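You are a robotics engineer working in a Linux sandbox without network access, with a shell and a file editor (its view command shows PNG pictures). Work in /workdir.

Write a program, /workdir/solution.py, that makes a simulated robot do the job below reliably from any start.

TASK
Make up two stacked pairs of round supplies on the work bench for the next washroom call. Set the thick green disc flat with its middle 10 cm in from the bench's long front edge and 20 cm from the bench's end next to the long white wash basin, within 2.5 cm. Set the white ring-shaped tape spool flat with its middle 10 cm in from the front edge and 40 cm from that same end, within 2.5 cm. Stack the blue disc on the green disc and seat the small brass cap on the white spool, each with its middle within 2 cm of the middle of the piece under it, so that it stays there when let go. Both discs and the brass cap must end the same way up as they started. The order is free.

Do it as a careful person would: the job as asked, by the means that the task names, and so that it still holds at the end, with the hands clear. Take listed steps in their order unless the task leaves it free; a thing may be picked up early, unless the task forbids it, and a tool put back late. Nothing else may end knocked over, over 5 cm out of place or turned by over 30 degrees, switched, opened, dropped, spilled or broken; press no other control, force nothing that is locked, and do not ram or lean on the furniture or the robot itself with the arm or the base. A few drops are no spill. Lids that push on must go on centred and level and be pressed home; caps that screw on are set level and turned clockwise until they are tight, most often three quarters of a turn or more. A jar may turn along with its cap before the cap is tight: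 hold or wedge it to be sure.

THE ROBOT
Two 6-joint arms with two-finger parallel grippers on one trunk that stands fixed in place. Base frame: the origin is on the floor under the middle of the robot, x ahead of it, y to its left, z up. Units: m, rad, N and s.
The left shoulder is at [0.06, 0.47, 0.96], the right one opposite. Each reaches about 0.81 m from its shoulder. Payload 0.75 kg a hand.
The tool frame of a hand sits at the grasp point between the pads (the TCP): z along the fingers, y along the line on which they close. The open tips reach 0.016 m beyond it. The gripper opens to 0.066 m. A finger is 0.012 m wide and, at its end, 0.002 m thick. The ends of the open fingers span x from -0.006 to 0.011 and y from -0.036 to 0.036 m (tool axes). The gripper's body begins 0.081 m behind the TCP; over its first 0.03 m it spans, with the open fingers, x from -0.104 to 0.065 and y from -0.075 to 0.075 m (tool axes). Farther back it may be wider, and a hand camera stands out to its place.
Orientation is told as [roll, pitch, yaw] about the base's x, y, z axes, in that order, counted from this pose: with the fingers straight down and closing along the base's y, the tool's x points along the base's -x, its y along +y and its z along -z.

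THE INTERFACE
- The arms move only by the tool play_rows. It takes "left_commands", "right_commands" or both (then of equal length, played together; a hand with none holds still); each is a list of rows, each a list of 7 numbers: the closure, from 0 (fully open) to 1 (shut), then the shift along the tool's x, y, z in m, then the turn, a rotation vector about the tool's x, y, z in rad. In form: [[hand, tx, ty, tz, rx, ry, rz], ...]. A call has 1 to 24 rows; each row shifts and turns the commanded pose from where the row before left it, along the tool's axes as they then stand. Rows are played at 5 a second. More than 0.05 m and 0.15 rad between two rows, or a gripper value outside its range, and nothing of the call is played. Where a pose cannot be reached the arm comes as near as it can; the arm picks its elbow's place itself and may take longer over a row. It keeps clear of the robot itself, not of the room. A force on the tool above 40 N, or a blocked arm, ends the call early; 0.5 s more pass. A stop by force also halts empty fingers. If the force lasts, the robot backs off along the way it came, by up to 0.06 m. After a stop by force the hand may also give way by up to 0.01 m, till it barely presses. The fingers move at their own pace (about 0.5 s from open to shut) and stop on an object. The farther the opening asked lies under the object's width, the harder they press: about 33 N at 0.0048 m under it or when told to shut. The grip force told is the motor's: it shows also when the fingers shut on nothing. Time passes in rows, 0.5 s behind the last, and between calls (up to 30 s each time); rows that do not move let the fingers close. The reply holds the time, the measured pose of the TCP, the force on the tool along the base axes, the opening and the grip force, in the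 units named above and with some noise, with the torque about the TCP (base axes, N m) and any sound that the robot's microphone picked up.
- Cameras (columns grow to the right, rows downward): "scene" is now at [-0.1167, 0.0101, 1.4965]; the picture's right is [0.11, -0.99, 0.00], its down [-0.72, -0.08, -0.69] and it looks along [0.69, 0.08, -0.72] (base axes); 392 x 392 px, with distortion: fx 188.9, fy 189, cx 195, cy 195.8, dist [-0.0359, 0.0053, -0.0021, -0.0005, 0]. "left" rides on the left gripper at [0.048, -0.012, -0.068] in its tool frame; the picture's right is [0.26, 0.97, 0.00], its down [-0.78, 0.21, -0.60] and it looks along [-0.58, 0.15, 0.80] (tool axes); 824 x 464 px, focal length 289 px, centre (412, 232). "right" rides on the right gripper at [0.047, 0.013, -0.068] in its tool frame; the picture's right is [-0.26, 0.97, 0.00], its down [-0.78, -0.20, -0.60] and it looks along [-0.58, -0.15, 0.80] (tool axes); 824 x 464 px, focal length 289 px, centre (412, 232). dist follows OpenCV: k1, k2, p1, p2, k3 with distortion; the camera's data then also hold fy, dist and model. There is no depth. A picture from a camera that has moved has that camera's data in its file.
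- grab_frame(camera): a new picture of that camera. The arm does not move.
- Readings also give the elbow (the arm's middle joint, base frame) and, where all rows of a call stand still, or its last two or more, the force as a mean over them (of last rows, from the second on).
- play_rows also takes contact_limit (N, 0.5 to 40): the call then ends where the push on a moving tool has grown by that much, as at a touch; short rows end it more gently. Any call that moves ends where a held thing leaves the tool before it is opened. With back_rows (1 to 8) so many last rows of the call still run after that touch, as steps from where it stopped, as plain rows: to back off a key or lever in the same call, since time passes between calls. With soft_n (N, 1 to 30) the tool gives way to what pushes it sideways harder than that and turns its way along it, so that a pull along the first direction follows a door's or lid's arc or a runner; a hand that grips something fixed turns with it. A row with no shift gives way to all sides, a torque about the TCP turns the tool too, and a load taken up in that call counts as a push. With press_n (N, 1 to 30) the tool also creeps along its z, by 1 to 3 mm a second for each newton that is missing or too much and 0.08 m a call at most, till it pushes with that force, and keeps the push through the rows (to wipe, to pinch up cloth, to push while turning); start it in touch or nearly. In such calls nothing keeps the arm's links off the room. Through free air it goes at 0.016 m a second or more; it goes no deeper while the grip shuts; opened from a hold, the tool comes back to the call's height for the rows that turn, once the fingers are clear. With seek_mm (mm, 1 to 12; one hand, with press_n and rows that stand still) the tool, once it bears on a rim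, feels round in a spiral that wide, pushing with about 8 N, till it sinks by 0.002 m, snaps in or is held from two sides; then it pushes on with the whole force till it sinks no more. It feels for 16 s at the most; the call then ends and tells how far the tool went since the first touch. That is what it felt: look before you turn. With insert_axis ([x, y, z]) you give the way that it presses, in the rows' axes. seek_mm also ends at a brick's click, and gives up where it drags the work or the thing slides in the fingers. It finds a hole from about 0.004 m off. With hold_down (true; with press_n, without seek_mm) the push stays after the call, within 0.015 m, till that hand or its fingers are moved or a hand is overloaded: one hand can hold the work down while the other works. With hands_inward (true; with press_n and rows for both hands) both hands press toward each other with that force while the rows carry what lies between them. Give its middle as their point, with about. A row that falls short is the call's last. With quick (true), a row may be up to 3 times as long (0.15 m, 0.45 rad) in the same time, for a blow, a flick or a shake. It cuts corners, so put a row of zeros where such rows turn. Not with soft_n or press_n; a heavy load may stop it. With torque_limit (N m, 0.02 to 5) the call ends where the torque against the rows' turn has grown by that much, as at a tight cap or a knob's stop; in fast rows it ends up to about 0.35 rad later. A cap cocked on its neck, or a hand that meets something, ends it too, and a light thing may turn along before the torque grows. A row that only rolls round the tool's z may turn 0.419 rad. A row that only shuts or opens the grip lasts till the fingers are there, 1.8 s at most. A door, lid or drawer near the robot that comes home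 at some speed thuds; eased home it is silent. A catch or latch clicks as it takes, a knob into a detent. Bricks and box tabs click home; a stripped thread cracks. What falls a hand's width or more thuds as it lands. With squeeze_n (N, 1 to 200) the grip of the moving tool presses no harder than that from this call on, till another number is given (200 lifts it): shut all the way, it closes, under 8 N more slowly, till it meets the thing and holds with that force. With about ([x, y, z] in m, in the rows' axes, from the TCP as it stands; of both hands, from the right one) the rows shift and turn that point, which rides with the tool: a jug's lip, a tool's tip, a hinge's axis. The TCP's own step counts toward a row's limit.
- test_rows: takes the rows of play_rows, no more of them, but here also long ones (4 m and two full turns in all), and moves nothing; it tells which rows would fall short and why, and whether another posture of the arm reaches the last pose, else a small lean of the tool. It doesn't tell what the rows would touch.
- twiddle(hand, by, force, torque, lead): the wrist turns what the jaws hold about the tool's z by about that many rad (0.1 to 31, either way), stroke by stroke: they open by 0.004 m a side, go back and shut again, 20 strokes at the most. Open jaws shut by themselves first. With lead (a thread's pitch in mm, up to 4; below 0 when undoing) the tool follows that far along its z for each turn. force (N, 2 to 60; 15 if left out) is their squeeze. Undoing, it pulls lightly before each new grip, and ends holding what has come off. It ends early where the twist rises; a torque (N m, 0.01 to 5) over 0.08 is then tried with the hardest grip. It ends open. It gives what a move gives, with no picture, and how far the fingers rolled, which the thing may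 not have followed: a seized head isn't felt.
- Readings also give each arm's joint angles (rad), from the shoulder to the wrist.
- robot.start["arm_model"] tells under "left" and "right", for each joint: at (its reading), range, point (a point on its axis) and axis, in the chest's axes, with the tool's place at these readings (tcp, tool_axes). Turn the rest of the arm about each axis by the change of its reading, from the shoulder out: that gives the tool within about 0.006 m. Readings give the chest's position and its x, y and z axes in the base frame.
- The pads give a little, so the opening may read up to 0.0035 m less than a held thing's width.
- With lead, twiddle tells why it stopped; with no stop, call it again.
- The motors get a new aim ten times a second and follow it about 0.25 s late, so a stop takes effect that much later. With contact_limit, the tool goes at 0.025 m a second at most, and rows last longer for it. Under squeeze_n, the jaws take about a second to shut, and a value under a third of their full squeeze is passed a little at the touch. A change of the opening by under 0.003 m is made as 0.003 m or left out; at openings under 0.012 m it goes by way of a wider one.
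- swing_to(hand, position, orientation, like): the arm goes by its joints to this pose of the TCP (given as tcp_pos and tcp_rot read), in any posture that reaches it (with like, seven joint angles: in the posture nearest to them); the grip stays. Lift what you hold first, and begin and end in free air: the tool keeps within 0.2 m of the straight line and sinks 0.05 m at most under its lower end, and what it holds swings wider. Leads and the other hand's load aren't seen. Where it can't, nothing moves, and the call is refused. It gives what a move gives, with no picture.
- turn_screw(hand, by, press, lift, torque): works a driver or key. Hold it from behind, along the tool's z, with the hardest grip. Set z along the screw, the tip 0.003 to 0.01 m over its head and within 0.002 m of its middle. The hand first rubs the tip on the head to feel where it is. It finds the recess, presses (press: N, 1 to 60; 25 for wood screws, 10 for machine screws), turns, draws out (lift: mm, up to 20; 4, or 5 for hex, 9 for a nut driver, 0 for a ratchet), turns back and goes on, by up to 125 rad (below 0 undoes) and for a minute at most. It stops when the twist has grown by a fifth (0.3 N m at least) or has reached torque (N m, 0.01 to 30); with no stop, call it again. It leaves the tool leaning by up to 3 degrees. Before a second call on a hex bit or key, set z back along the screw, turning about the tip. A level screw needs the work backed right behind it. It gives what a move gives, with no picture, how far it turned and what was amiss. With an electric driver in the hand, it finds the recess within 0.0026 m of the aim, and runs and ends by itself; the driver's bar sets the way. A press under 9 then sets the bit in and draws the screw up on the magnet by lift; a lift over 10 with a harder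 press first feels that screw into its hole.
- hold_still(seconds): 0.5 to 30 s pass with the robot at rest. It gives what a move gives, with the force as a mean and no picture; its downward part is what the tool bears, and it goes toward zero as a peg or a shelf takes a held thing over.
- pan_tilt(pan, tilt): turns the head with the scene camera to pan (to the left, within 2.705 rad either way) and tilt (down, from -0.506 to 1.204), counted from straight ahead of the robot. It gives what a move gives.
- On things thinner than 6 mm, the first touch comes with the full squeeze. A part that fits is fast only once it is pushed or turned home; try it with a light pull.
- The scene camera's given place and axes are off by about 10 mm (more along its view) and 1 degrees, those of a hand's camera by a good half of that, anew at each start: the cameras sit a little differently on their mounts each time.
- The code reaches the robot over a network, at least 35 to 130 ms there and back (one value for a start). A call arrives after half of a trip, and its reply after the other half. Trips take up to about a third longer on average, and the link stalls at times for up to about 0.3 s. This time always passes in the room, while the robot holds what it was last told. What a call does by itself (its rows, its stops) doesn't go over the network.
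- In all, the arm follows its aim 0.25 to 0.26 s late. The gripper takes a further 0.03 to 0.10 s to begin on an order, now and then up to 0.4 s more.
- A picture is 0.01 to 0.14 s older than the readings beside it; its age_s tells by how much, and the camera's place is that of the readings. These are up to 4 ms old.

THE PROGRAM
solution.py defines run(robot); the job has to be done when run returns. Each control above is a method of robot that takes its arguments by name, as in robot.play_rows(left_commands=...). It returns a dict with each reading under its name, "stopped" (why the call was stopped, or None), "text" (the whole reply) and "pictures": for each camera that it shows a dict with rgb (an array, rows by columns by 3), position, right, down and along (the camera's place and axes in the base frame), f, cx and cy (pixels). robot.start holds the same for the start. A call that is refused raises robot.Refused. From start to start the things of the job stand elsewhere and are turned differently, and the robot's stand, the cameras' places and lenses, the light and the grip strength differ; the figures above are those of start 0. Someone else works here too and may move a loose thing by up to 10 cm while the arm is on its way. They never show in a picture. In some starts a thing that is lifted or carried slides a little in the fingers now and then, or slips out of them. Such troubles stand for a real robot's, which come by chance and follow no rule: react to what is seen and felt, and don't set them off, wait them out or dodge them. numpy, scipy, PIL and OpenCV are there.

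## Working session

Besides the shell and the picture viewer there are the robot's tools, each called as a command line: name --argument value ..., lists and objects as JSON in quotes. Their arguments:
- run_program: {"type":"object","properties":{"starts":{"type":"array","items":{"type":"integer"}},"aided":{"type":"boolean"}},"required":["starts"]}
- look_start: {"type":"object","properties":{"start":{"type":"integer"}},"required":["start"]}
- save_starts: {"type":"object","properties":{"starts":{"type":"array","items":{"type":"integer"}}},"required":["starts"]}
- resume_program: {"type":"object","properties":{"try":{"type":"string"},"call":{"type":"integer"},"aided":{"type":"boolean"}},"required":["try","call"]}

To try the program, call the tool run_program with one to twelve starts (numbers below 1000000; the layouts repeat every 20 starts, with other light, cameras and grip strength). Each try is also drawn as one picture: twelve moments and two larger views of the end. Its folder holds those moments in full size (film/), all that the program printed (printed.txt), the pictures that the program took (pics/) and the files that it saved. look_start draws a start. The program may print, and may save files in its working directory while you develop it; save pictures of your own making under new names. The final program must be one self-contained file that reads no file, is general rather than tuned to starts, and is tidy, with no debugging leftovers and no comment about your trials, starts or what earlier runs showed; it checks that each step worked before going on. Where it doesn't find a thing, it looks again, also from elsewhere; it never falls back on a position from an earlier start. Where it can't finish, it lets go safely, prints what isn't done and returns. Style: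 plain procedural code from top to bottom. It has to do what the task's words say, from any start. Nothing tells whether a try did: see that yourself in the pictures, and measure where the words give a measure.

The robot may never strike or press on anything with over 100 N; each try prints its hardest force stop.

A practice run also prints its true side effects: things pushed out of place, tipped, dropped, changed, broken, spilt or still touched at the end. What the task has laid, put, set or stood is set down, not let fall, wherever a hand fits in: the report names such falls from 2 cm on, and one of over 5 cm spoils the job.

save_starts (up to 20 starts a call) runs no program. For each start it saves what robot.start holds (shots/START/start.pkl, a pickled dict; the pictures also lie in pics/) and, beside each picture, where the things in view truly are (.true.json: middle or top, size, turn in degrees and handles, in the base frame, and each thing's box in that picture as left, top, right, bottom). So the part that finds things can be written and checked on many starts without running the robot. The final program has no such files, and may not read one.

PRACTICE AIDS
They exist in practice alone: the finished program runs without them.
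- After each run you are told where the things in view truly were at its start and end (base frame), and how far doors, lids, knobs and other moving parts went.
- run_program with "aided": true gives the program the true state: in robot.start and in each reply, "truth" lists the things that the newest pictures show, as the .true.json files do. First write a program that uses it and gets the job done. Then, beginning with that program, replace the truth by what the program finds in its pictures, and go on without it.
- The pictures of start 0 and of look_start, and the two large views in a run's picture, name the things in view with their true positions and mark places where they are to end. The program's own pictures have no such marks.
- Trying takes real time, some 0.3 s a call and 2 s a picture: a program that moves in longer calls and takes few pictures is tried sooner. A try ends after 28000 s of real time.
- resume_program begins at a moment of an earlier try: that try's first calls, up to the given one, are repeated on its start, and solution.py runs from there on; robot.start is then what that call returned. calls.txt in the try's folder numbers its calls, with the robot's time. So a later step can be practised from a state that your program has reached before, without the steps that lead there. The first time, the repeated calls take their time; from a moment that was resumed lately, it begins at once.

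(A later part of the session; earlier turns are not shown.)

```bash
cd /workdir; ls; ls dev; wc -l dev/p_*.py dev/bak6/*; cat dev/build.sh; cat dev/bak6/p_head.py dev/bak6/p_arm.py
```

```text
dev
pics
runs
shots
solution.py
start0
an1.py
an10.py
an11.py
an12.py
an13.py
an14.py
an15.py
an16.py
an17.py
an18.py
an19.py
an2.py
an20.py
an21.py
an22.py
an23.py
an24.py
an25.py
an26.py
an27.py
an28.py
an29.py
an3.py
an30.py
an31.py
an32.py
an33.py
an34.py
an35.py
an36.py
an37.py
an38.py
an39.py
an4.py
an40.py
an5.py
an6.py
an7.py
an8.py
an9.py
bak1
bak2
bak3
bak4
bak5
bak6
build.sh
build_hook.sh
build_with.sh
dbg.py
ed.py
evalsee.py
explore1.py
explore2.py
explore3.py
explore4.py
explore5.py
explore6.py
faces.py
hook_drag.py
hook_drop.py
hook_far.py
hook_resume.py
hook_sweep.py
kin.py
lib.py
mont.py
p_arm.py
p_do.py
p_head.py
p_see.py
score.py
show.py
v0.pkl
v1.pkl
vis0.py
   235 dev/p_arm.py
   620 dev/p_do.py
   105 dev/p_head.py
   451 dev/p_see.py
   209 dev/bak6/p_arm.py
   620 dev/bak6/p_do.py
   103 dev/bak6/p_head.py
   451 dev/bak6/p_see.py
  2794 total
#!/bin/bash
cd /workdir
if [ "$1" = final ]; then cat dev/p_head.py dev/p_arm.py dev/p_see.py dev/p_do.py > solution.py
else cat dev/p_head.py dev/p_arm.py dev/p_see.py dev/p_do.py dev/dbg.py > solution.py; fi
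python3 -c "import solution" && wc -l solution.py; rm -rf __pycache__
"""Stack the blue disc on the green disc and the brass cap on the white spool, at their places on the bench.

A piece's place is the middle of its underside, in the base frame. Units: m, rad, N, pixels.
"""
from itertools import product
from types import SimpleNamespace

import cv2
import numpy as np
from scipy import ndimage
from scipy.spatial.transform import Rotation

HANDS = ("left", "right")
AHEAD, LEFT, UP = np.eye(3)
FINGERS_DOWN = np.diag([-1.0, 1.0, -1.0])
JOINTS = [0, 1, 3, 4, 5, 6]
SHOULDER, ELBOW = 1, 2
FULL_OPENING = 0.066
TIP = 0.016
SQUEEZE = 20
SKID = 0.0015
MOST_STRETCH = 0.996
PLAIN_POSTURE = [0.0, -0.4, 0.0, 1.8, 0.0, 1.35, 0.0]

# The pieces, upper ones first.
#   width, tip_gap: how wide it is between the fingers, and how high their tips go over its underside
#   hole, dimpled: the radius of a hole through it, and whether a dimple marks its top
#   cuts, bleed: values of its likeness map that set it off from the bench, and how far its colour spreads
#   leans, steady: by how much it may be tipped after a fall, and how far off level its axis may be on its side
#   shapes: the outlines it may show, each made of convex parts, each of rings (radius, height, corners, yaw)
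PIECES = {
    "cap": SimpleNamespace(
        label="brass cap", radius=0.013, height=0.019, width=0.020, tip_gap=0.009, hole=0, dimpled=False,
        cuts=[0.2], bleed=0.0, leans=[0.8, 1.6, 2.4, 3.0], steady=0.53,
        shapes=[[[(0.0129, 0, 6, yaw), (0.0129, 0.008, 6, yaw)], [(0.0099, 0.008), (0.0099, 0.0186)]]
                for yaw in (0, 0.52)]),
    "blue": SimpleNamespace(
        label="blue disc", radius=0.022, height=0.018, width=0.043, tip_gap=0.005, hole=0, dimpled=True,
        cuts=[0.2], bleed=0.45, leans=[0.6, 1.4], steady=0.2,
        shapes=[[[(0.0197, 0), (0.0216, 0.0019), (0.0216, 0.0155), (0.0193, 0.018)]]]),
    "spool": SimpleNamespace(
        label="white spool", radius=0.022, height=0.0145, width=0.043, tip_gap=0.0035, hole=0.0115, dimpled=False,
        cuts=[0.65, 0.78, 0.9, 1.02], bleed=0.2, leans=[0.6], steady=0.2,
        shapes=[[[(0.0216, 0.0115), (0.0187, 0.0145)]],
                [[(0.0187, 0), (0.0216, 0.003), (0.0216, 0.0115), (0.0187, 0.0145)]]]),
    "green": SimpleNamespace(
        label="green disc", radius=0.026, height=0.022, width=0.051, tip_gap=0.006, hole=0, dimpled=True,
        cuts=[0.13], bleed=0.45, leans=[0.6, 1.4], steady=0.2,
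        shapes=[[[(0.0237, 0), (0.0255, 0.0018), (0.0255, 0.019), (0.0227, 0.022)]]]),
}

# The stacks: lower piece, upper piece, and how far from the basin's end of the bench they are to stand.
STACKS = (("green", "blue", 0.20), ("spool", "cap", 0.40))
FROM_FRONT = 0.10

# Where the hands look over the bench from, as hand, position and tilt; the first two always, the rest at need.
VIEWPOINTS = (("left", (0.40, 0.24, 1.10), 0.45), ("right", (0.42, -0.22, 1.06), 0.40),
              ("left", (0.44, 0.10, 1.04), 0.45), ("right", (0.44, -0.32, 1.04), 0.30),
              ("right", (0.42, -0.39, 1.08), 0.35), ("left", (0.44, 0.36, 1.04), 0.45),
              ("right", (0.44, -0.08, 1.04), 0.45),
              ("left", (0.48, 0.22, 1.06), 0.60), ("right", (0.48, -0.20, 1.06), 0.60))


class Trouble(Exception):
    """A step did not work out."""


# ---------------------------------------------------------------- geometry

def turn(vector):
    return cv2.Rodrigues(np.asarray(vector, float))[0]


def turn_vector(matrix):
    return Rotation.from_matrix(matrix).as_rotvec()


def tool_axes(tilt, yaw):
    """The tool's axes with the fingers leaning by tilt from straight down, toward the bearing yaw."""
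    return turn([0, 0, yaw]) @ turn([0, -tilt, 0]) @ FINGERS_DOWN


def flat_distance(a, b):
    return float(np.hypot(a[0] - b[0], a[1] - b[1]))


def heading(yaw):
    return np.array([np.cos(yaw), np.sin(yaw), 0.0])


def circle(radius, height, corners=32, yaw=0.0):
    angles = yaw + np.arange(corners) * 2 * np.pi / corners
    return np.c_[radius * np.cos(angles), radius * np.sin(angles), np.full(corners, height)]


def read_pose(reading, hand):
    axes = Rotation.from_euler("xyz", reading[hand + "_tcp_rot"]).as_matrix() @ FINGERS_DOWN
    return np.array(reading[hand + "_tcp_pos"]), axes


def camera_axes(picture):
    return Rotation.from_matrix(np.c_[picture["right"], picture["down"], picture["along"]]).as_matrix()


# ---------------------------------------------------------------- the arms

def describe_arm(start, hand):
    """All that is kept about one arm: its chain, its hand camera and what is learnt about both."""
    model = start["arm_model"][hand]
    chest = np.array(start["chest axes"]).T
    points = np.array(model["point"])[JOINTS] @ chest.T + start["chest position"]
    spins = np.array(model["axis"])[JOINTS] @ chest.T
    tcp = chest @ model["tcp"] + start["chest position"]
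    position, axes = read_pose(start, hand)
    picture = start["pictures"][hand]
    eye, mount = axes.T @ (np.array(picture["position"]) - position), axes.T @ camera_axes(picture)
    upper, fore = points[2] - points[1], points[4] - points[2]
    bend = np.arccos(upper @ fore / np.linalg.norm(upper) / np.linalg.norm(fore))
    at = np.array(model["at"])[JOINTS]
    shoulder_end = model["range"][SHOULDER][1] - 0.002
    lowest = np.arctan2(upper[2], np.hypot(*upper[:2])) - (shoulder_end - at[SHOULDER]) + 0.006
    return SimpleNamespace(
        hand=hand, points=points, spins=spins / np.linalg.norm(spins, axis=1)[:, None], at=at, tcp=tcp,
        axes=chest @ Rotation.from_matrix(np.array(model["tool_axes"]).T).as_matrix(),
        shoulder=points[1], reach=np.linalg.norm(upper) + np.linalg.norm(fore), fore_length=np.linalg.norm(fore),
        hand_length=np.linalg.norm(tcp - points[4]), straight=at[ELBOW] - bend, shoulder_end=shoulder_end,
        lowest_elbow=np.linalg.norm(upper) * np.array([np.cos(lowest), np.sin(lowest)]),
        aim=(position, axes), closure=0.0, held=None, held_at=None, least_opening=0.0, level=None, resting=False,
        lag_rising=np.array([-0.003, 0.010, -0.008, -0.002, 0.000, -0.002]),
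        lag_falling=np.array([0.003, 0.046, 0.015, 0.002, 0.008, 0.002]),
        given_eye=eye, given_mount=mount, eye=eye, mount=mount, eye_match=0.0, twist=np.eye(3), twist_doubt=0.06)


def forward(arm, joints):
    """The tool's position, axes and Jacobian at these joint angles."""
    rotation, shift = np.eye(3), np.zeros(3)
    spins, points = [], []
    for spin, point, angle in zip(arm.spins, arm.points, joints - arm.at):
        spins.append(rotation @ spin)
        points.append(rotation @ point + shift)
        step = turn(spin * angle)
        shift = shift + rotation @ (point - step @ point)
        rotation = rotation @ step
    position = rotation @ arm.tcp + shift
    spins = np.array(spins)
    return position, rotation @ arm.axes, np.c_[np.cross(spins, position - np.array(points)), spins].T


def inverse(arm, position, axes, joints, still_shoulder=False):
    """The joint angles near the given ones for this pose; with a still shoulder the tool's pitch gives way."""
    joints = joints.copy()
    for _ in range(30):
        now, now_axes, jacobian = forward(arm, joints)
        error = np.r_[position - now, turn_vector(axes @ now_axes.T)]
        weights = np.r_[np.ones(3), np.full(3, 0.02 if still_shoulder else 0.3)]
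        jacobian = jacobian * weights[:, None]
        if still_shoulder:
            jacobian[:, SHOULDER] = 0
        step = np.linalg.solve(jacobian.T @ jacobian + 1e-6 * np.eye(6), jacobian.T @ (error * weights))
        step *= min(1.0, 0.2 / max(np.abs(step).max(), 1e-9))
        joints += step
        joints[ELBOW] = max(joints[ELBOW], arm.straight + 0.05)
        if np.abs(step).max() < 1e-4:
            break
    return joints


def wrist_of(arm, pose):
    """The wrist's place for this pose of the tool, counted from the shoulder."""
    return pose[0] - arm.hand_length * pose[1][:, 2] - arm.shoulder


def wrist_bend(arm, pose):
    """How far the tool points under the line of the forearm. Near zero the wrist flips over."""
    wrist = wrist_of(arm, pose)
    pitch = np.arctan2(wrist[2], np.hypot(*wrist[:2])) - np.arccos(min(1, np.linalg.norm(wrist) / arm.reach))
    return np.arcsin(pose[1][:, 2] @ (np.sin(pitch) * heading(np.arctan2(wrist[1], wrist[0])) - np.cos(pitch) * UP))


def within_reach(arm, pose):
    """The pose, drawn level toward the shoulder as far as the arm needs to get there."""
    wrist, (out, up) = wrist_of(arm, pose), arm.lowest_elbow
    farthest = min(np.sqrt((MOST_STRETCH * arm.reach) ** 2 - wrist[2] ** 2),
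                   out + np.sqrt(arm.fore_length ** 2 - min(0.0, wrist[2] - up) ** 2))
    return pose[0] - max(0.0, 1 - farthest / np.hypot(*wrist[:2])) * wrist * [1, 1, 0], pose[1]


def as_read(arm, pose):
    """What the readings tell when the tool truly has this pose."""
    return pose[0], arm.twist.T @ pose[1]


def joints_of(job, arm, pose):
    return inverse(arm, *pose, np.array(job.reading[arm.hand + "_joint angles"])[JOINTS])


def tcp_of(job, arm):
    return read_pose(job.reading, arm.hand)[0]


def opening_of(job, arm):
    return job.reading[arm.hand + "_opening"]


def rows_between(start, end, closure):
    shift, spin = end[0] - start[0], turn_vector(start[1].T @ end[1])
    count = int(max(np.linalg.norm(shift) / 0.045, np.linalg.norm(spin) / 0.14)) + 1
    return [[float(closure), *((start[1] @ turn(spin * i / count)).T @ shift / count).tolist(),
             *(spin / count).tolist()] for i in range(count)]


def play(job, arm, rows, end, **options):
    """Play rows that lead the commanded pose to end. Tells whether the robot got through them."""
    for first in range(0, len(rows), 24):
        job.reading = job.robot.play_rows(**{arm.hand + "_commands": rows[first:first + 24]}, **options)
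        if job.reading["stopped"] or "out of reach" in job.reading["text"]:
            arm.aim = read_pose(job.reading, arm.hand)
            return False
    arm.aim = end
    return True


def still_rows(arm, count):
    return [[float(arm.closure), 0, 0, 0, 0, 0, 0]] * count


def move_once(job, arm, target, step, trim, in_free_air=True):
    """Go straight to a pose as it is read, leading each joint by its friction lag. A trim spares the shoulder."""
    position, axes = read_pose(job.reading, arm.hand)
    joints = first = joints_of(job, arm, (position, axes))
    lag = joints - joints_of(job, arm, arm.aim)
    target = within_reach(arm, target)
    if trim:
        end = forward(arm, inverse(arm, *target, joints, still_shoulder=True))[:2]
        trim = np.linalg.norm(turn_vector(end[1].T @ target[1])) < 0.025
        target = end if trim else target
    way, spin = target[0] - position, turn_vector(axes.T @ target[1])
    count = int(max(np.linalg.norm(way) / step, np.linalg.norm(spin) / (5 * step))) + 1
    path = []
    for share in np.arange(1, count + 1) / count:
        ahead = inverse(arm, *within_reach(arm, (position + share * way, axes @ turn(spin * share))), joints, trim)
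        path += list(np.linspace(joints, ahead, int(abs(ahead - joints)[ELBOW] / (5 * step)) + 2)[1:])
        joints = ahead
    rows, aim, joints = [], arm.aim, first
    for index, ahead in enumerate(path):
        pull = np.clip((ahead - joints) / 0.003, -1, 1)
        lag = lag + np.abs(pull) * (np.where(pull > 0, arm.lag_rising, arm.lag_falling) - lag)
        for wanted in ([joints, ahead] if index == 0 and len(path) > 1 else [ahead]):
            command = wanted - lag
            command[SHOULDER] = min(command[SHOULDER], arm.shoulder_end)
            command[ELBOW] = max(command[ELBOW], arm.straight + 0.08)
            following = forward(arm, command)[:2]
            rows += rows_between(aim, following, arm.closure)
            aim = following
        joints = ahead
    through = play(job, arm, rows + still_rows(arm, 1), aim)
    if in_free_air and through:
        learn_lag(job, arm, first, pull)
    return through


def learn_lag(job, arm, before, pull):
    joints = joints_of(job, arm, read_pose(job.reading, arm.hand))
    lag = joints - joints_of(job, arm, arm.aim)
    slid = np.abs(joints - before) > 0.004
    rising = np.where(slid, pull > 0.9, lag < arm.lag_rising)
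    falling = np.where(slid, pull < -0.9, lag > arm.lag_falling)
    surprise = np.clip(rising * (lag - arm.lag_rising) + falling * (lag - arm.lag_falling), -0.02, 0.02)
    arm.lag_rising = arm.lag_rising + surprise * np.where(rising, 0.6, 0.2)
    arm.lag_falling = np.maximum(arm.lag_falling + surprise * np.where(falling, 0.6, 0.2), arm.lag_rising + 0.002)


def move(job, arm, pose, tolerance=0.012, step=0.025):
    """Bring the tool to a true pose along a straight line, and correct it till it is there or stays stuck."""
    arm.resting = False
    target = within_reach(arm, as_read(arm, pose))
    errors, lags = [np.linalg.norm(tcp_of(job, arm) - target[0])], []
    for _ in range(6):
        lags.append((arm.lag_rising, arm.lag_falling))
        through = move_once(job, arm, target, step, trim=errors[-1] < 0.012)
        check_grip(job, arm)
        errors.append(np.linalg.norm(tcp_of(job, arm) - target[0]))
        if errors[-1] < tolerance or (errors[-1] > 0.03 and through):
            break
        if len(errors) > 3 and np.ptp(errors[-4:]) < 0.001:
            arm.lag_rising, arm.lag_falling = lags[-3]
            relax(job, arm)
            break
    if errors[-1] > tolerance + 0.008:
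        raise Trouble(f"the {arm.hand} hand stays {errors[-1]:.3f} m off its way")


def relax(job, arm):
    """Command a pose at which the arm stays where it is without pushing."""
    joints = joints_of(job, arm, read_pose(job.reading, arm.hand))
    margin = (arm.lag_falling - arm.lag_rising) / 4
    lag = np.clip(joints - joints_of(job, arm, arm.aim), arm.lag_rising + margin, arm.lag_falling - margin)
    end = forward(arm, joints - lag)[:2]
    play(job, arm, rows_between(arm.aim, end, arm.closure), end)


def set_opening(job, arm, opening):
    arm.closure = max(0.0, 1 - opening / FULL_OPENING)
    play(job, arm, still_rows(arm, 4), arm.aim, squeeze_n=SQUEEZE)


def check_grip(job, arm):
    if arm.held and opening_of(job, arm) < arm.least_opening:
        name, arm.held = arm.held, None
        job.last_seen[name] = np.r_[tcp_of(job, arm)[:2], arm.level]
        job.set_down -= set(crowding(job, name, job.last_seen[name], 0.03))
        raise Trouble(f"the {PIECES[name].label} slipped out of the {arm.hand} hand")
```

```bash
cd /workdir; cat dev/bak6/p_do.py
```

```text
# ---------------------------------------------------------------- planning

def grasp_pose(name, place, tilt, yaw):
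    """The tool's pose with its fingertips low at both sides of a piece, a little past its middle."""
    axes = tool_axes(tilt, yaw)
    lean = np.sin(tilt) * (0.006 * heading(yaw) + 0.0052 * UP)
    camera_clear = 0.002 + 0.06 * np.sin(tilt) - 0.106 * np.cos(tilt)
    return place + lean + UP * max(PIECES[name].tip_gap, camera_clear) - TIP * axes[:, 2], axes


def pinch_pose(name, place, tilt, yaw):
    """The tool's pose with its fingertips just past the middle of a tipped piece."""
    axes = tool_axes(tilt, yaw)
    return place + UP * PIECES[name].height / 2 - (TIP - 0.004) * axes[:, 2], axes


def raised(pose, up, back=0.0):
    """The pose lifted by up, and drawn back along the fingers by back."""
    return pose[0] + up * UP - back * pose[1][:, 2], pose[1]


def hover(pose):
    return raised(pose, 0.065 + 0.05 * pose[1][2, 2], 0.05)


def open_width(name):
    return min(FULL_OPENING, PIECES[name].width + 0.022)


def hand_points(opening):
    """Points on the outside of the fingers, and on the lowest parts of the hand and its camera (tool axes)."""
    fingers = [[across * (0.0052 + 0.33 * up), side * (opening / 2 + 0.001 + outer * 0.33 * up), TIP - up]
               for up in np.arange(0, 0.061, 0.006) for side in (-1, 1) for across in (-1, 1) for outer in (0, 1)]
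    rail = [[0.03, y, z] for y in np.linspace(-0.08, 0.08, 9) for z in (-0.06, -0.08, -0.1)]
    camera = [[x, y, z] for x, z in ((0.048, -0.062), (0.057, -0.075), (0.066, -0.09), (0.068, -0.11))
              for y in (-0.028, 0, 0.028)]
    back = [[-0.104, y, z] for y in (-0.04, 0, 0.04) for z in (-0.081, -0.11)]
    return np.array(fingers + rail + camera + back)


def clearance(points, name, place):
    """How far these points keep from a piece, beside it or over it."""
    offsets = points - place
    return np.maximum(np.hypot(*offsets[:, :2].T) - PIECES[name].radius, offsets[:, 2] - PIECES[name].height).min()


def bearing_of(arm, place):
    return np.arctan2(place[1] - arm.shoulder[1], place[0] - arm.shoulder[0])


def nearest_arm(job, place):
    return min(job.arms.values(), key=lambda arm: flat_distance(place, arm.shoulder))


def shoulder_distance(job, place):
    return flat_distance(place, nearest_arm(job, place).shoulder)


def grasp_cost(arm, name, pose, places, sliding=False):
    """How awkward a grasp is, by the arm's stretch, the wrist's bend and swerve, and the room to the other pieces."""
    swerve = np.arccos(np.clip(pose[1][:, 1] @ heading(bearing_of(arm, pose[0]) + np.pi / 2), -1, 1))
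    poses = as_read(arm, pose), as_read(arm, hover(pose))
    stretch = max(np.linalg.norm(wrist_of(arm, each)) for each in poses) / arm.reach
    bend = min(wrist_bend(arm, each) for each in poses)
    short = flat_distance(poses[0][0], within_reach(arm, poses[0])[0])
    if swerve > 1.7 or bend < 0.12 or short > 0.006 + sliding * 0.4 * PIECES[name].radius:
        return np.inf
    hand = pose[0] + hand_points(open_width(name)) @ pose[1].T
    gap = min((clearance(hand, other, spot) for other, spot in places.items()), default=1)
    if gap < 0.002:
        return np.inf
    return ((max(0, stretch - 0.92) / 0.03) ** 2 + (short / 0.002) ** 2 + (max(0, 0.014 - gap) / 0.004) ** 2
            + (swerve / 0.7) ** 2 + (max(0, 0.3 - bend) / 0.1) ** 2)


def neighbours(name, place, places):
    """The places of the other pieces, but for the one that this piece rests on."""
    return {other: spot for other, spot in places.items() if other != name and flat_distance(spot, place) > 0.02}


def best_yaw(arm, name, place, tilt, places, sliding=False):
    """The cost and yaw of the best grasp of an upright piece at this tilt."""
    others = neighbours(name, place, places)
    return min((grasp_cost(arm, name, grasp_pose(name, place, tilt, yaw), others, sliding), yaw)
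               for yaw in bearing_of(arm, place) + np.radians(np.arange(-90, 91, 15)))


def plan_carry(job, name, origin, target, places, sliding=False):
    """The hand, tilt and yaws that take a piece best from origin to target, or None. A looser grip does to slide it."""
    plans = []
    for arm in job.arms.values():
        if max(flat_distance(origin, arm.shoulder), flat_distance(target, arm.shoulder)) > 0.82:
            continue
        for tilt in np.radians([50, 55, 60, 63] if sliding else range(20, 56, 5)):
            cost_up, yaw_up = best_yaw(arm, name, origin, tilt, places, sliding)
            cost_down, yaw_down = best_yaw(arm, name, target, tilt, places, sliding)
            cost = cost_up + cost_down + 2 * ((tilt - 0.35) / 0.3) ** 2
            if cost < np.inf:
                plans.append(SimpleNamespace(
                    cost=cost, arm=arm, name=name, origin=origin, target=target, tilt=tilt, yaw_up=yaw_up,
                    yaw_down=yaw_down, sliding=sliding, support=None, final=False))
    return min(plans, key=lambda plan: plan.cost, default=None)


def at_goal(job, lower):
    """Whether a lower piece stands at its goal; once it is set there, the two hands' views may differ a little."""
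    slack = 0.017 if lower in job.set_down else 0.008
    return lower in job.places and flat_distance(job.places[lower], job.goals[lower]) < slack


def stacked(job, lower, upper):
    return lower in job.places and upper in job.places and flat_distance(job.places[lower], job.places[upper]) < 0.013


def finished(job, name):
    return name not in job.tipped and any(
        at_goal(job, lower) and (name == lower or name == upper and stacked(job, lower, upper))
        for lower, upper, _ in STACKS)


def destination(job, name):
    """Where a piece is to end, and on what."""
    for lower, upper, _ in STACKS:
        if name == upper:
            below = job.places[lower] if at_goal(job, lower) else job.goals[lower]
            return below + UP * PIECES[lower].height, lower
    return job.goals[name], None


def crowding(job, name, place, room):
    """The other pieces that would be nearer than room to this one at that place."""
    return [other for other, spot in job.places.items()
            if other != name and flat_distance(spot, place) < PIECES[name].radius + PIECES[other].radius + room]


def lying_on(job, name):
    return [other for other in crowding(job, name, job.places[name], -0.006)
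            if PIECES[other].width < PIECES[name].width]


def far_pieces(job):
    """The pieces that only a flat hand reaches, each with the stretch of bench that the hand needs before it."""
    backs = np.linspace(0.04, 0.18, 8)[:, None]
    return {name: place - backs * heading(bearing_of(nearest_arm(job, place), place))
            for name, place in job.places.items() if 0.715 < shoulder_distance(job, place) < 0.805}


def free_spots(job, name, origin):
    """Places on the bench where a piece is in nobody's way, the handiest first."""
    target = destination(job, name)[0]
    needed = [point for other, stretch in far_pieces(job).items() if other != name for point in stretch]
    spots = [job.corner + [along, inward] @ bench_axes(job)
             for along in np.arange(0.08, 0.8, 0.02) for inward in np.arange(0.045, 0.15, 0.02)]
    spots = [spot for spot in spots if not crowding(job, name, spot, 0.035) and flat_distance(spot, origin) > 0.025
             and all(flat_distance(spot, point) > 0.085 for point in [*job.goals.values(), *needed])
             and abs(spot[1]) < 0.43 and shoulder_distance(job, spot) < 0.69]
    return sorted(spots, key=lambda spot: flat_distance(spot, origin) + 0.5 * flat_distance(spot, target)
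                  + 2 * max(0, shoulder_distance(job, spot) - 0.65))


def plan_aside(job, name):
    """A plan to set a piece aside, at a spot from where it can go on to its end with ease."""
    origin, (target, support) = job.places[name], destination(job, name)
    later = {**job.places, **job.goals} if support else job.places
    plans = []
    for spot in free_spots(job, name, origin)[:30]:
        plan = plan_carry(job, name, origin, spot, job.places)
        onward = plan and plan_carry(job, name, spot, target, later)
        if onward:
            plans.append((plan.cost + onward.cost + 20 * flat_distance(origin, spot), len(plans), plan))
        if len(plans) == 8:
            break
    return min(plans)[2] if plans else None


def plan_home(job, name):
    """A plan to bring a piece to its end, if all is ready there."""
    target, support = destination(job, name)
    if (support and not at_goal(job, support)) or set(crowding(job, name, target, 0.02)) - {support}:
        return None
    plan = plan_carry(job, name, job.places[name], target, job.places)
    if plan is None or plan.cost > 8 + 10 * job.asides[name]:
        return None
    plan.support, plan.final = support, True
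    return plan


def plan_nearer(job, name):
    """A plan to slide a piece that is too far for a good grip a little toward the shoulder."""
    origin = job.places[name]
    target = origin - 0.035 * heading(bearing_of(nearest_arm(job, origin), origin))
    if shoulder_distance(job, origin) < 0.755 or crowding(job, name, target, 0.01):
        return None
    return plan_carry(job, name, origin, target, job.places, sliding=True)


def next_plan(job):
    """What to move next. Far pieces come first, and what keeps a flat hand from them makes way."""
    lowers, uppers, _ = zip(*STACKS)
    movable = [name for name in lowers + uppers
               if name in job.places and name not in job.tipped and not lying_on(job, name)]
    loose = [name for name in movable if not finished(job, name)]
    far = {name: stretch for name, stretch in far_pieces(job).items() if name in loose}
    hindering = {other for name, stretch in far.items() for point in stretch
                 for other in crowding(job, name, point, 0.025)}
    in_the_way = {other for name in lowers if name in job.places and not finished(job, name)
                  for other in lying_on(job, name) + crowding(job, name, job.goals[name], 0.02)}
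    ready = [name for name in loose if name in lowers or at_goal(job, destination(job, name)[1])]
    for planner, names in ((plan_home, far), (plan_aside, far), (plan_nearer, far),
                           (plan_aside, [name for name in movable if name in hindering and job.asides[name] < 2]),
                           (plan_home, loose),
                           (plan_aside, [name for name in loose if name in in_the_way] + ready + loose)):
        for name in names:
            plan = planner(job, name)
            if plan:
                return plan
    return None


def turns_left(arm, name, spot, axis):
    """About how many more turns a piece needs once it is let go with this axis. They are widest near the shoulder."""
    if axis[2] > 0.77:
        return 4 * (1 - axis[2])
    far = max(0, flat_distance(spot, arm.shoulder) - 0.49) / 0.1
    if axis[2] < -PIECES[name].steady:
        return 3 + far
    lengthwise = (axis @ heading(bearing_of(arm, spot))) ** 2
    return 1.2 + far + 0.5 * lengthwise + 0.6 * min(1, axis[2] / PIECES[name].steady) ** 2


def plan_righting(job, arm, name, axis):
    """The grasp and the release that leave a tipped piece upright, or else lying handier for that; or None."""
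    piece, place, tilts = PIECES[name], job.places[name], np.radians(np.arange(-35, 56, 10))
    others = neighbours(name, place, job.places)
    grasps, releases = [], []
    for tilt, skew in product(tilts, np.radians(np.arange(0, 360, 15))):
        pose = pinch_pose(name, place, tilt, np.arctan2(axis[1], axis[0]) + skew)
        endwise = (pose[1][:, 1] @ axis) ** 2
        cost = grasp_cost(arm, name, pose, others) + 30 * endwise * (1 - endwise) * piece.width / piece.height
        if cost < np.inf:
            grasps.append((cost, pose))
    spots = [np.r_[spot[:2], arm.level] for spot in free_spots(job, name, place)]
    spots = spots[:18:3] + sorted(spots, key=lambda spot: flat_distance(spot, arm.shoulder))[:4]
    for spot, tilt, swerve in product(spots, tilts, np.linspace(-1.5, 1.5, 7)):
        pose = pinch_pose(name, spot, tilt, bearing_of(arm, spot) + swerve)
        cost = grasp_cost(arm, name, pose, others) + 5 * flat_distance(spot, place)
        if cost < np.inf:
            releases.append((cost, pose, spot))
    plans, before = [], turns_left(arm, name, place, axis)
    for (cost_up, grasp), (cost_down, release, spot) in product(grasps, releases):
        turned = release[1] @ grasp[1].T @ axis
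        higher = piece.radius * np.hypot(*turned[:2]) + piece.height / 2 * (abs(turned[2]) - 1)
        after = turns_left(arm, name, spot, turned)
        plans.append(SimpleNamespace(cost=cost_up + cost_down + 10 * after + 30 * (after > before - 0.3),
                                     grasp=grasp, release=raised(release, higher), spot=spot))
    return min(plans, key=lambda plan: plan.cost, default=None)


# ---------------------------------------------------------------- the steps

def overview_pose(hand, position, tilt):
    """A pose that has the front edge of the bench run across the hand's picture."""
    return np.array(position), tool_axes(tilt, -0.26 if hand == "left" else 0.26)


def rest_pose(hand):
    return overview_pose(hand, (0.36, 0.38 if hand == "left" else -0.38, 1.12), 0.35)


def rest(job, arm):
    if not arm.resting:
        move(job, arm, rest_pose(arm.hand), tolerance=0.03)
        arm.resting = True


def make_room(job, arm):
    for other in job.arms.values():
        if other is not arm:
            rest(job, other)


def unwind(job, arm):
    """Lift an empty hand clear and swing it to rest, which untwists its wrist and tells what pose is commanded."""
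    pose = read_pose(job.reading, arm.hand)
    if pose[0][2] < 1.0:
        move_once(job, arm, raised(pose, 1.0 - pose[0][2], 0.03), 0.015, trim=False, in_free_air=False)
    position, axes = rest_pose(arm.hand)
    angles = Rotation.from_matrix(axes @ FINGERS_DOWN).as_euler("xyz")
    try:
        job.reading = job.robot.swing_to(hand=arm.hand, position=position.tolist(), orientation=angles.tolist(),
                                         like=PLAIN_POSTURE)
        arm.aim = read_pose(job.reading, arm.hand) if job.reading["stopped"] else (position, axes)
    except job.robot.Refused:
        rest(job, arm)
    set_opening(job, arm, FULL_OPENING)
    arm.resting = True


def survey(job):
    """Find all pieces anew, and the bench if it isn't measured yet, from as many viewpoints as it takes."""
    job.places, job.overviews, job.front_points, job.end_points = {}, [], [], []
    for count, (hand, position, tilt) in enumerate(VIEWPOINTS, 1):
        arm = job.arms[hand]
        make_room(job, arm)
        move(job, arm, overview_pose(hand, position, tilt), tolerance=0.03)
        view = look(job, arm)
        job.overviews.append(view)
        sure = job.measured or (measure_bench(job, arm, view) and all(each.eye_match for each in job.arms.values()))
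        if count >= 2 and sure and len(job.places) == len(PIECES):
            break
    if job.corner is None:
        raise Trouble("the bench's corner is not to be seen")
    job.measured = True


def sighting(view, name):
    if name not in view.found:
        raise Trouble(f"the {PIECES[name].label} is not where it was")
    return view.found[name].place


def grip(job, arm, name, held_at, least_width):
    set_opening(job, arm, 0)
    arm.least_opening = least_width - 0.008
    if not arm.least_opening < opening_of(job, arm) < PIECES[name].width + 0.011:
        raise Trouble(f"the fingers missed the {PIECES[name].label}")
    arm.held, arm.held_at = name, held_at * [1, 0, 1]
    job.set_down.discard(name)
    del job.places[name]


def pick_up(job, plan):
    """Grip a piece. False if it turns out to stand elsewhere, so that the plan has to be made again."""
    arm, name = plan.arm, plan.name
    make_room(job, arm)
    pose = grasp_pose(name, plan.origin, plan.tilt, plan.yaw_up)
    move(job, arm, hover(pose))
    set_opening(job, arm, open_width(name))
    for up, back, step in ((0.014, 0, 0.025) if plan.sliding else (0.012, 0.018, 0.01), (0, 0, 0.01)):
        place = job.places[name] = sighting(look(job, arm), name)
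        seen = grasp_pose(name, place, plan.tilt, plan.yaw_up)
        if (flat_distance(place, plan.origin) > 0.012
                or grasp_cost(arm, name, seen, neighbours(name, place, job.places), plan.sliding) == np.inf):
            move(job, arm, hover(pose))
            return False
        move(job, arm, raised(seen, up, back), tolerance=0.003, step=step)
    for _ in range(3):
        view = look(job, arm)
        place = sighting(view, name)
        pose = grasp_pose(name, place, plan.tilt, plan.yaw_up)
        nearest = within_reach(arm, as_read(arm, pose))[0]
        if np.linalg.norm(nearest - view.tcp) < 0.0035:
            break
        if flat_distance(nearest, view.tcp) > 0.012:
            raise Trouble(f"the {PIECES[name].label} is not between the fingers")
        move(job, arm, pose, tolerance=0.002, step=0.01)
    arm.level = place[2] - sum(PIECES[other].height for other in job.places if name in lying_on(job, other))
    grip(job, arm, name, view.tool.T @ (place - view.tcp), PIECES[name].width)
    return True


def holding_pose(arm, place, tilt, yaw):
    """The tool's pose that brings the held piece to this place."""
    axes = tool_axes(tilt, yaw)
    return place - axes @ arm.held_at, axes


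def carry_height(job, arm, origin, target):
    """How high the held piece has to go: low, but over all that stands along its way."""
    way = np.linspace(origin, target, 30)
    near = {other for point in way for other in crowding(job, arm.held, point, 0.03)}
    tops = [job.places[other][2] + PIECES[other].height + 0.012 for other in near]
    return max([arm.level + 0.02] + tops)


def carry(job, plan):
    """Lift the held piece a little, and bring it over its target."""
    arm = plan.arm
    origin = tcp_of(job, arm) + tool_axes(plan.tilt, plan.yaw_up) @ arm.held_at
    height = origin[2] + 0.004 if plan.sliding else carry_height(job, arm, origin, plan.target)
    lift = height - origin[2]
    lifted = raised(holding_pose(arm, origin, plan.tilt, plan.yaw_up), 0.75 * lift, 0.3 * lift)
    over_target = holding_pose(arm, np.r_[plan.target[:2], height], plan.tilt, plan.yaw_down)
    move(job, arm, lifted, tolerance=0.005, step=0.01)
    move(job, arm, over_target, tolerance=0.006, step=0.015)


def aim_held(job, plan):
    """See how the held piece sits in the hand now, and where exactly it is to go."""
    arm = plan.arm
    view = look(job, arm)
    if arm.held in view.found:
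        arm.held_at = view.tool.T @ (view.found[arm.held].place - view.tcp)
    if plan.support:
        if not shows_colour(view, plan.support, job.places[plan.support]):
            sighting(view, plan.support)
        top = job.places[plan.support] + UP * PIECES[plan.support].height
        if flat_distance(top, plan.target) > 0.015:
            raise Trouble(f"the {PIECES[plan.support].label} has been moved")
        plan.target = top
    else:
        plan.target = np.r_[plan.target[:2], arm.level]
    if set(crowding(job, arm.held, plan.target, 0.005)) - {plan.support}:
        raise Trouble(f"the place for the {PIECES[arm.held].label} is taken")
    return plan.target - view.tcp - view.tool @ arm.held_at


def centre_held(job, plan):
    """Bring the held piece just over its target. Tells the way that is left."""
    for _ in range(3):
        pose = holding_pose(plan.arm, plan.target + 0.006 * UP, plan.tilt, plan.yaw_down)
        move(job, plan.arm, pose, tolerance=0.002, step=0.01)
        way = aim_held(job, plan)
        if np.hypot(*way[:2]) < (0.003 if plan.support else 0.005):
            break
    return way


def touch_down(job, arm, way):
    """Take the held piece down along the way that is left, and on till it bears. Tells how much too high it stays."""
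    lowest = tcp_of(job, arm)[2] + way[2]
    for push in [np.r_[way[:2], min(0.0, way[2]) - 0.004]] + [-0.005 * UP] * 3:
        position, axes = read_pose(job.reading, arm.hand)
        move_once(job, arm, (position + push, axes), 0.005, trim=False, in_free_air=False)
        if tcp_of(job, arm)[2] > position[2] + push[2] + 0.003:
            break
    relax(job, arm)
    return tcp_of(job, arm)[2] - lowest


def let_go(job, arm, gingerly=False):
    """Open the fingers and draw the hand back up. Gingerly, they first rise a little, so as not to drag the piece."""
    name, arm.held = arm.held, None
    if gingerly:
        set_opening(job, arm, opening_of(job, arm) + 0.005)
        position, axes = read_pose(job.reading, arm.hand)
        move_once(job, arm, (position + 0.006 * UP, axes), 0.005, trim=False, in_free_air=False)
    set_opening(job, arm, open_width(name))
    position, axes = read_pose(job.reading, arm.hand)
    pose = position, arm.twist @ axes
    move(job, arm, raised(pose, 0.02, 0.01), step=0.01)
    move(job, arm, hover(pose), step=0.015)
    set_opening(job, arm, FULL_OPENING)


def put_down(job, plan):
    """Set the held piece down on its target and see that it stays there. Over a hole it has to sit well centred."""
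    arm, name = plan.arm, plan.name
    over_hole = plan.support and PIECES[plan.support].hole
    aim_held(job, plan)
    for _ in range(3):
        bears = touch_down(job, arm, centre_held(job, plan) - SKID * heading(plan.yaw_down)) < 0.007
        if bears and (not over_hole or np.hypot(*aim_held(job, plan)[:2]) < 0.003):
            break
    if not bears:
        raise Trouble(f"the {PIECES[name].label} does not come down on its place")
    job.last_seen[name] = plan.target
    let_go(job, arm, gingerly=over_hole)
    if flat_distance(sighting(look(job, arm), name), plan.target) < 0.008 and plan.final:
        job.set_down.add(name)


def carry_aside(job, arm):
    """Bring the held piece to a free spot and set it down there."""
    axes = arm.twist @ read_pose(job.reading, arm.hand)[1]
    tilt, yaw = np.arccos(-axes[2, 2]), np.arctan2(axes[1, 2], axes[0, 2])
    for spot in free_spots(job, arm.held, tcp_of(job, arm) + axes @ arm.held_at):
        cost, yaw_down = best_yaw(arm, arm.held, spot, tilt, job.places)
        if cost < 6:
            plan = SimpleNamespace(arm=arm, name=arm.held, target=spot, tilt=tilt, yaw_up=yaw, yaw_down=yaw_down,
                                   sliding=False, support=None, final=False)
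            carry(job, plan)
            put_down(job, plan)
            return


def free_hands(job):
    """Set down what a hand still holds, on a free spot if it can get there, and bring the open hands to rest."""
    for arm in job.arms.values():
        if arm.held:
            try:
                carry_aside(job, arm)
            except Trouble as trouble:
                print(f"Note: {trouble}.")
        if arm.held:
            touch_down(job, arm, (arm.level + 0.02 - tcp_of(job, arm)[2]) * UP)
            job.last_seen[arm.held], arm.held = np.r_[tcp_of(job, arm)[:2], arm.level], None
        if not arm.resting:
            set_opening(job, arm, max(opening_of(job, arm) + 0.022, 0.042))
            unwind(job, arm)


def examine(job, arm, name):
    """Look at a piece from three sides. Its axis, or None if it is not to be made out where it was last seen."""
    place, half = job.last_seen[name], UP * PIECES[name].height / 2
    job.places.pop(name, None)
    make_room(job, arm)
    views = []
    for tilt, swerve in ((0.7, 0.6), (0.7, -0.6), (0.5, 0)):
        move(job, arm, hover(grasp_pose(name, place, tilt, bearing_of(arm, place) + swerve)))
        views.append(look(job, arm))
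    fits = [view.found[name] for view in views if name in view.found and view.found[name].score > 0.8]
    if len(fits) < len(views):
        fits = find_tipped(job, views, name)
        glimpses = fits or find_tipped(job, job.overviews, name)
        if glimpses:
            job.last_seen[name] = np.mean([fit.middle for fit in glimpses], axis=0) - half
        if len(fits) < 2:
            return None
        job.places[name], job.doubts[name] = job.last_seen[name], 0.004
    axis = sum(fit.axes[:, 2] for fit in fits)
    axis /= np.linalg.norm(axis)
    if sum(top_side(name, fit) for fit in fits) @ axis < 0:
        axis = -axis
    job.tipped = job.tipped | {name} if axis[2] < 0.988 else job.tipped - {name}
    return axis


def turn_over(job, arm, name, axis, plan):
    """Pinch a tipped piece, turn it with the hand and set it down on a free spot."""
    place, (position, axes) = job.places[name], plan.grasp
    move(job, arm, hover(plan.grasp))
    set_opening(job, arm, open_width(name))
    for up, back in ((0.012, 0.018), (0, 0)):
        follow_tipped(job, take_view(job, arm), name, axis)
        grasp = position + job.places[name] - place, axes
        move(job, arm, raised(grasp, up, back), tolerance=0.0025, step=0.01)
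    grip(job, arm, name, axes.T @ (place - position), PIECES[name].height)
    height = carry_height(job, arm, place, plan.spot) + 0.003
    move(job, arm, raised(grasp, max(0.01, height - place[2])), tolerance=0.005, step=0.01)
    halfway = np.r_[(place + plan.spot)[:2] / 2, height + 0.01]
    move(job, arm, pinch_pose(name, halfway, 0.45, bearing_of(arm, halfway)), step=0.015)
    move(job, arm, raised(plan.release, height - arm.level), tolerance=0.005, step=0.015)
    move(job, arm, raised(plan.release, 0.008), tolerance=0.003, step=0.01)
    if touch_down(job, arm, -0.008 * UP) > 0.015:
        raise Trouble(f"the {PIECES[name].label} does not come down on the bench")
    job.last_seen[name] = plan.spot
    let_go(job, arm)


def set_upright(job, name):
    """See whether a piece has tipped, and turn it back if so, in as many goes as it takes."""
    job.handled = name
    for _ in range(8):
        place = job.last_seen[name]
        arm = nearest_arm(job, place)
        axis = examine(job, arm, name)
        plan = None
        if axis is not None:
            if name not in job.tipped:
                return
            print(f"Note: the {PIECES[name].label} has tipped.")
            plan = plan_righting(job, arm, name, axis)
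        if plan:
            turn_over(job, arm, name, axis, plan)
        elif flat_distance(place, job.last_seen[name]) < 0.02:
            return


def carry_all(job):
    """Carry piece after piece as long as there is a plan. Tells how many plans were taken up."""
    job.asides = dict.fromkeys(PIECES, 0)
    for count in range(20):
        plan = next_plan(job)
        if plan is None:
            break
        job.handled = plan.name
        if pick_up(job, plan):
            carry(job, plan)
            put_down(job, plan)
            job.asides[plan.name] += not plan.final
    return count


def inspect(job, lower, upper):
    """Look at a stack afresh from close by."""
    del job.places[lower]
    job.handled = upper
    examine(job, nearest_arm(job, job.last_seen[upper]), upper)
    if upper in job.tipped or not stacked(job, lower, upper):
        raise Trouble(f"the {PIECES[upper].label} is not to be seen on the {PIECES[lower].label}")


def left_over(job):
    return [piece.label for name, piece in PIECES.items() if not (job.goals and finished(job, name))]


def work(job):
    """Do the job, and start again from a survey when a step fails, till all is in place or nothing more can be done."""
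    for _ in range(12):
        try:
            free_hands(job)
            survey(job)
            for name in PIECES:
                if name in job.last_seen and (name == job.handled or name in job.tipped or name not in job.places):
                    set_upright(job, name)
            carried = carry_all(job)
            if left_over(job) and not carried:
                return
            if not left_over(job):
                for lower, upper, _ in STACKS:
                    inspect(job, lower, upper)
            if not left_over(job):
                return
        except (Trouble, job.robot.Refused) as trouble:
            print(f"Note: {trouble}.")


def run(robot):
    job = SimpleNamespace(
        robot=robot, reading=robot.start, arms={hand: describe_arm(robot.start, hand) for hand in HANDS},
        places={}, doubts={}, last_seen={}, overviews=[], front_points=[], end_points=[], corner=None, along=None,
        measured=False, goals={}, asides={}, set_down=set(), tipped=set(), handled=None)
    try:
        work(job)
        free_hands(job)
    except (Trouble, robot.Refused) as trouble:
        print(f"Stopped: {trouble}.")
    print(f"Not in place: {', '.join(left_over(job))}." if left_over(job) else "Both stacks are in place.")
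```

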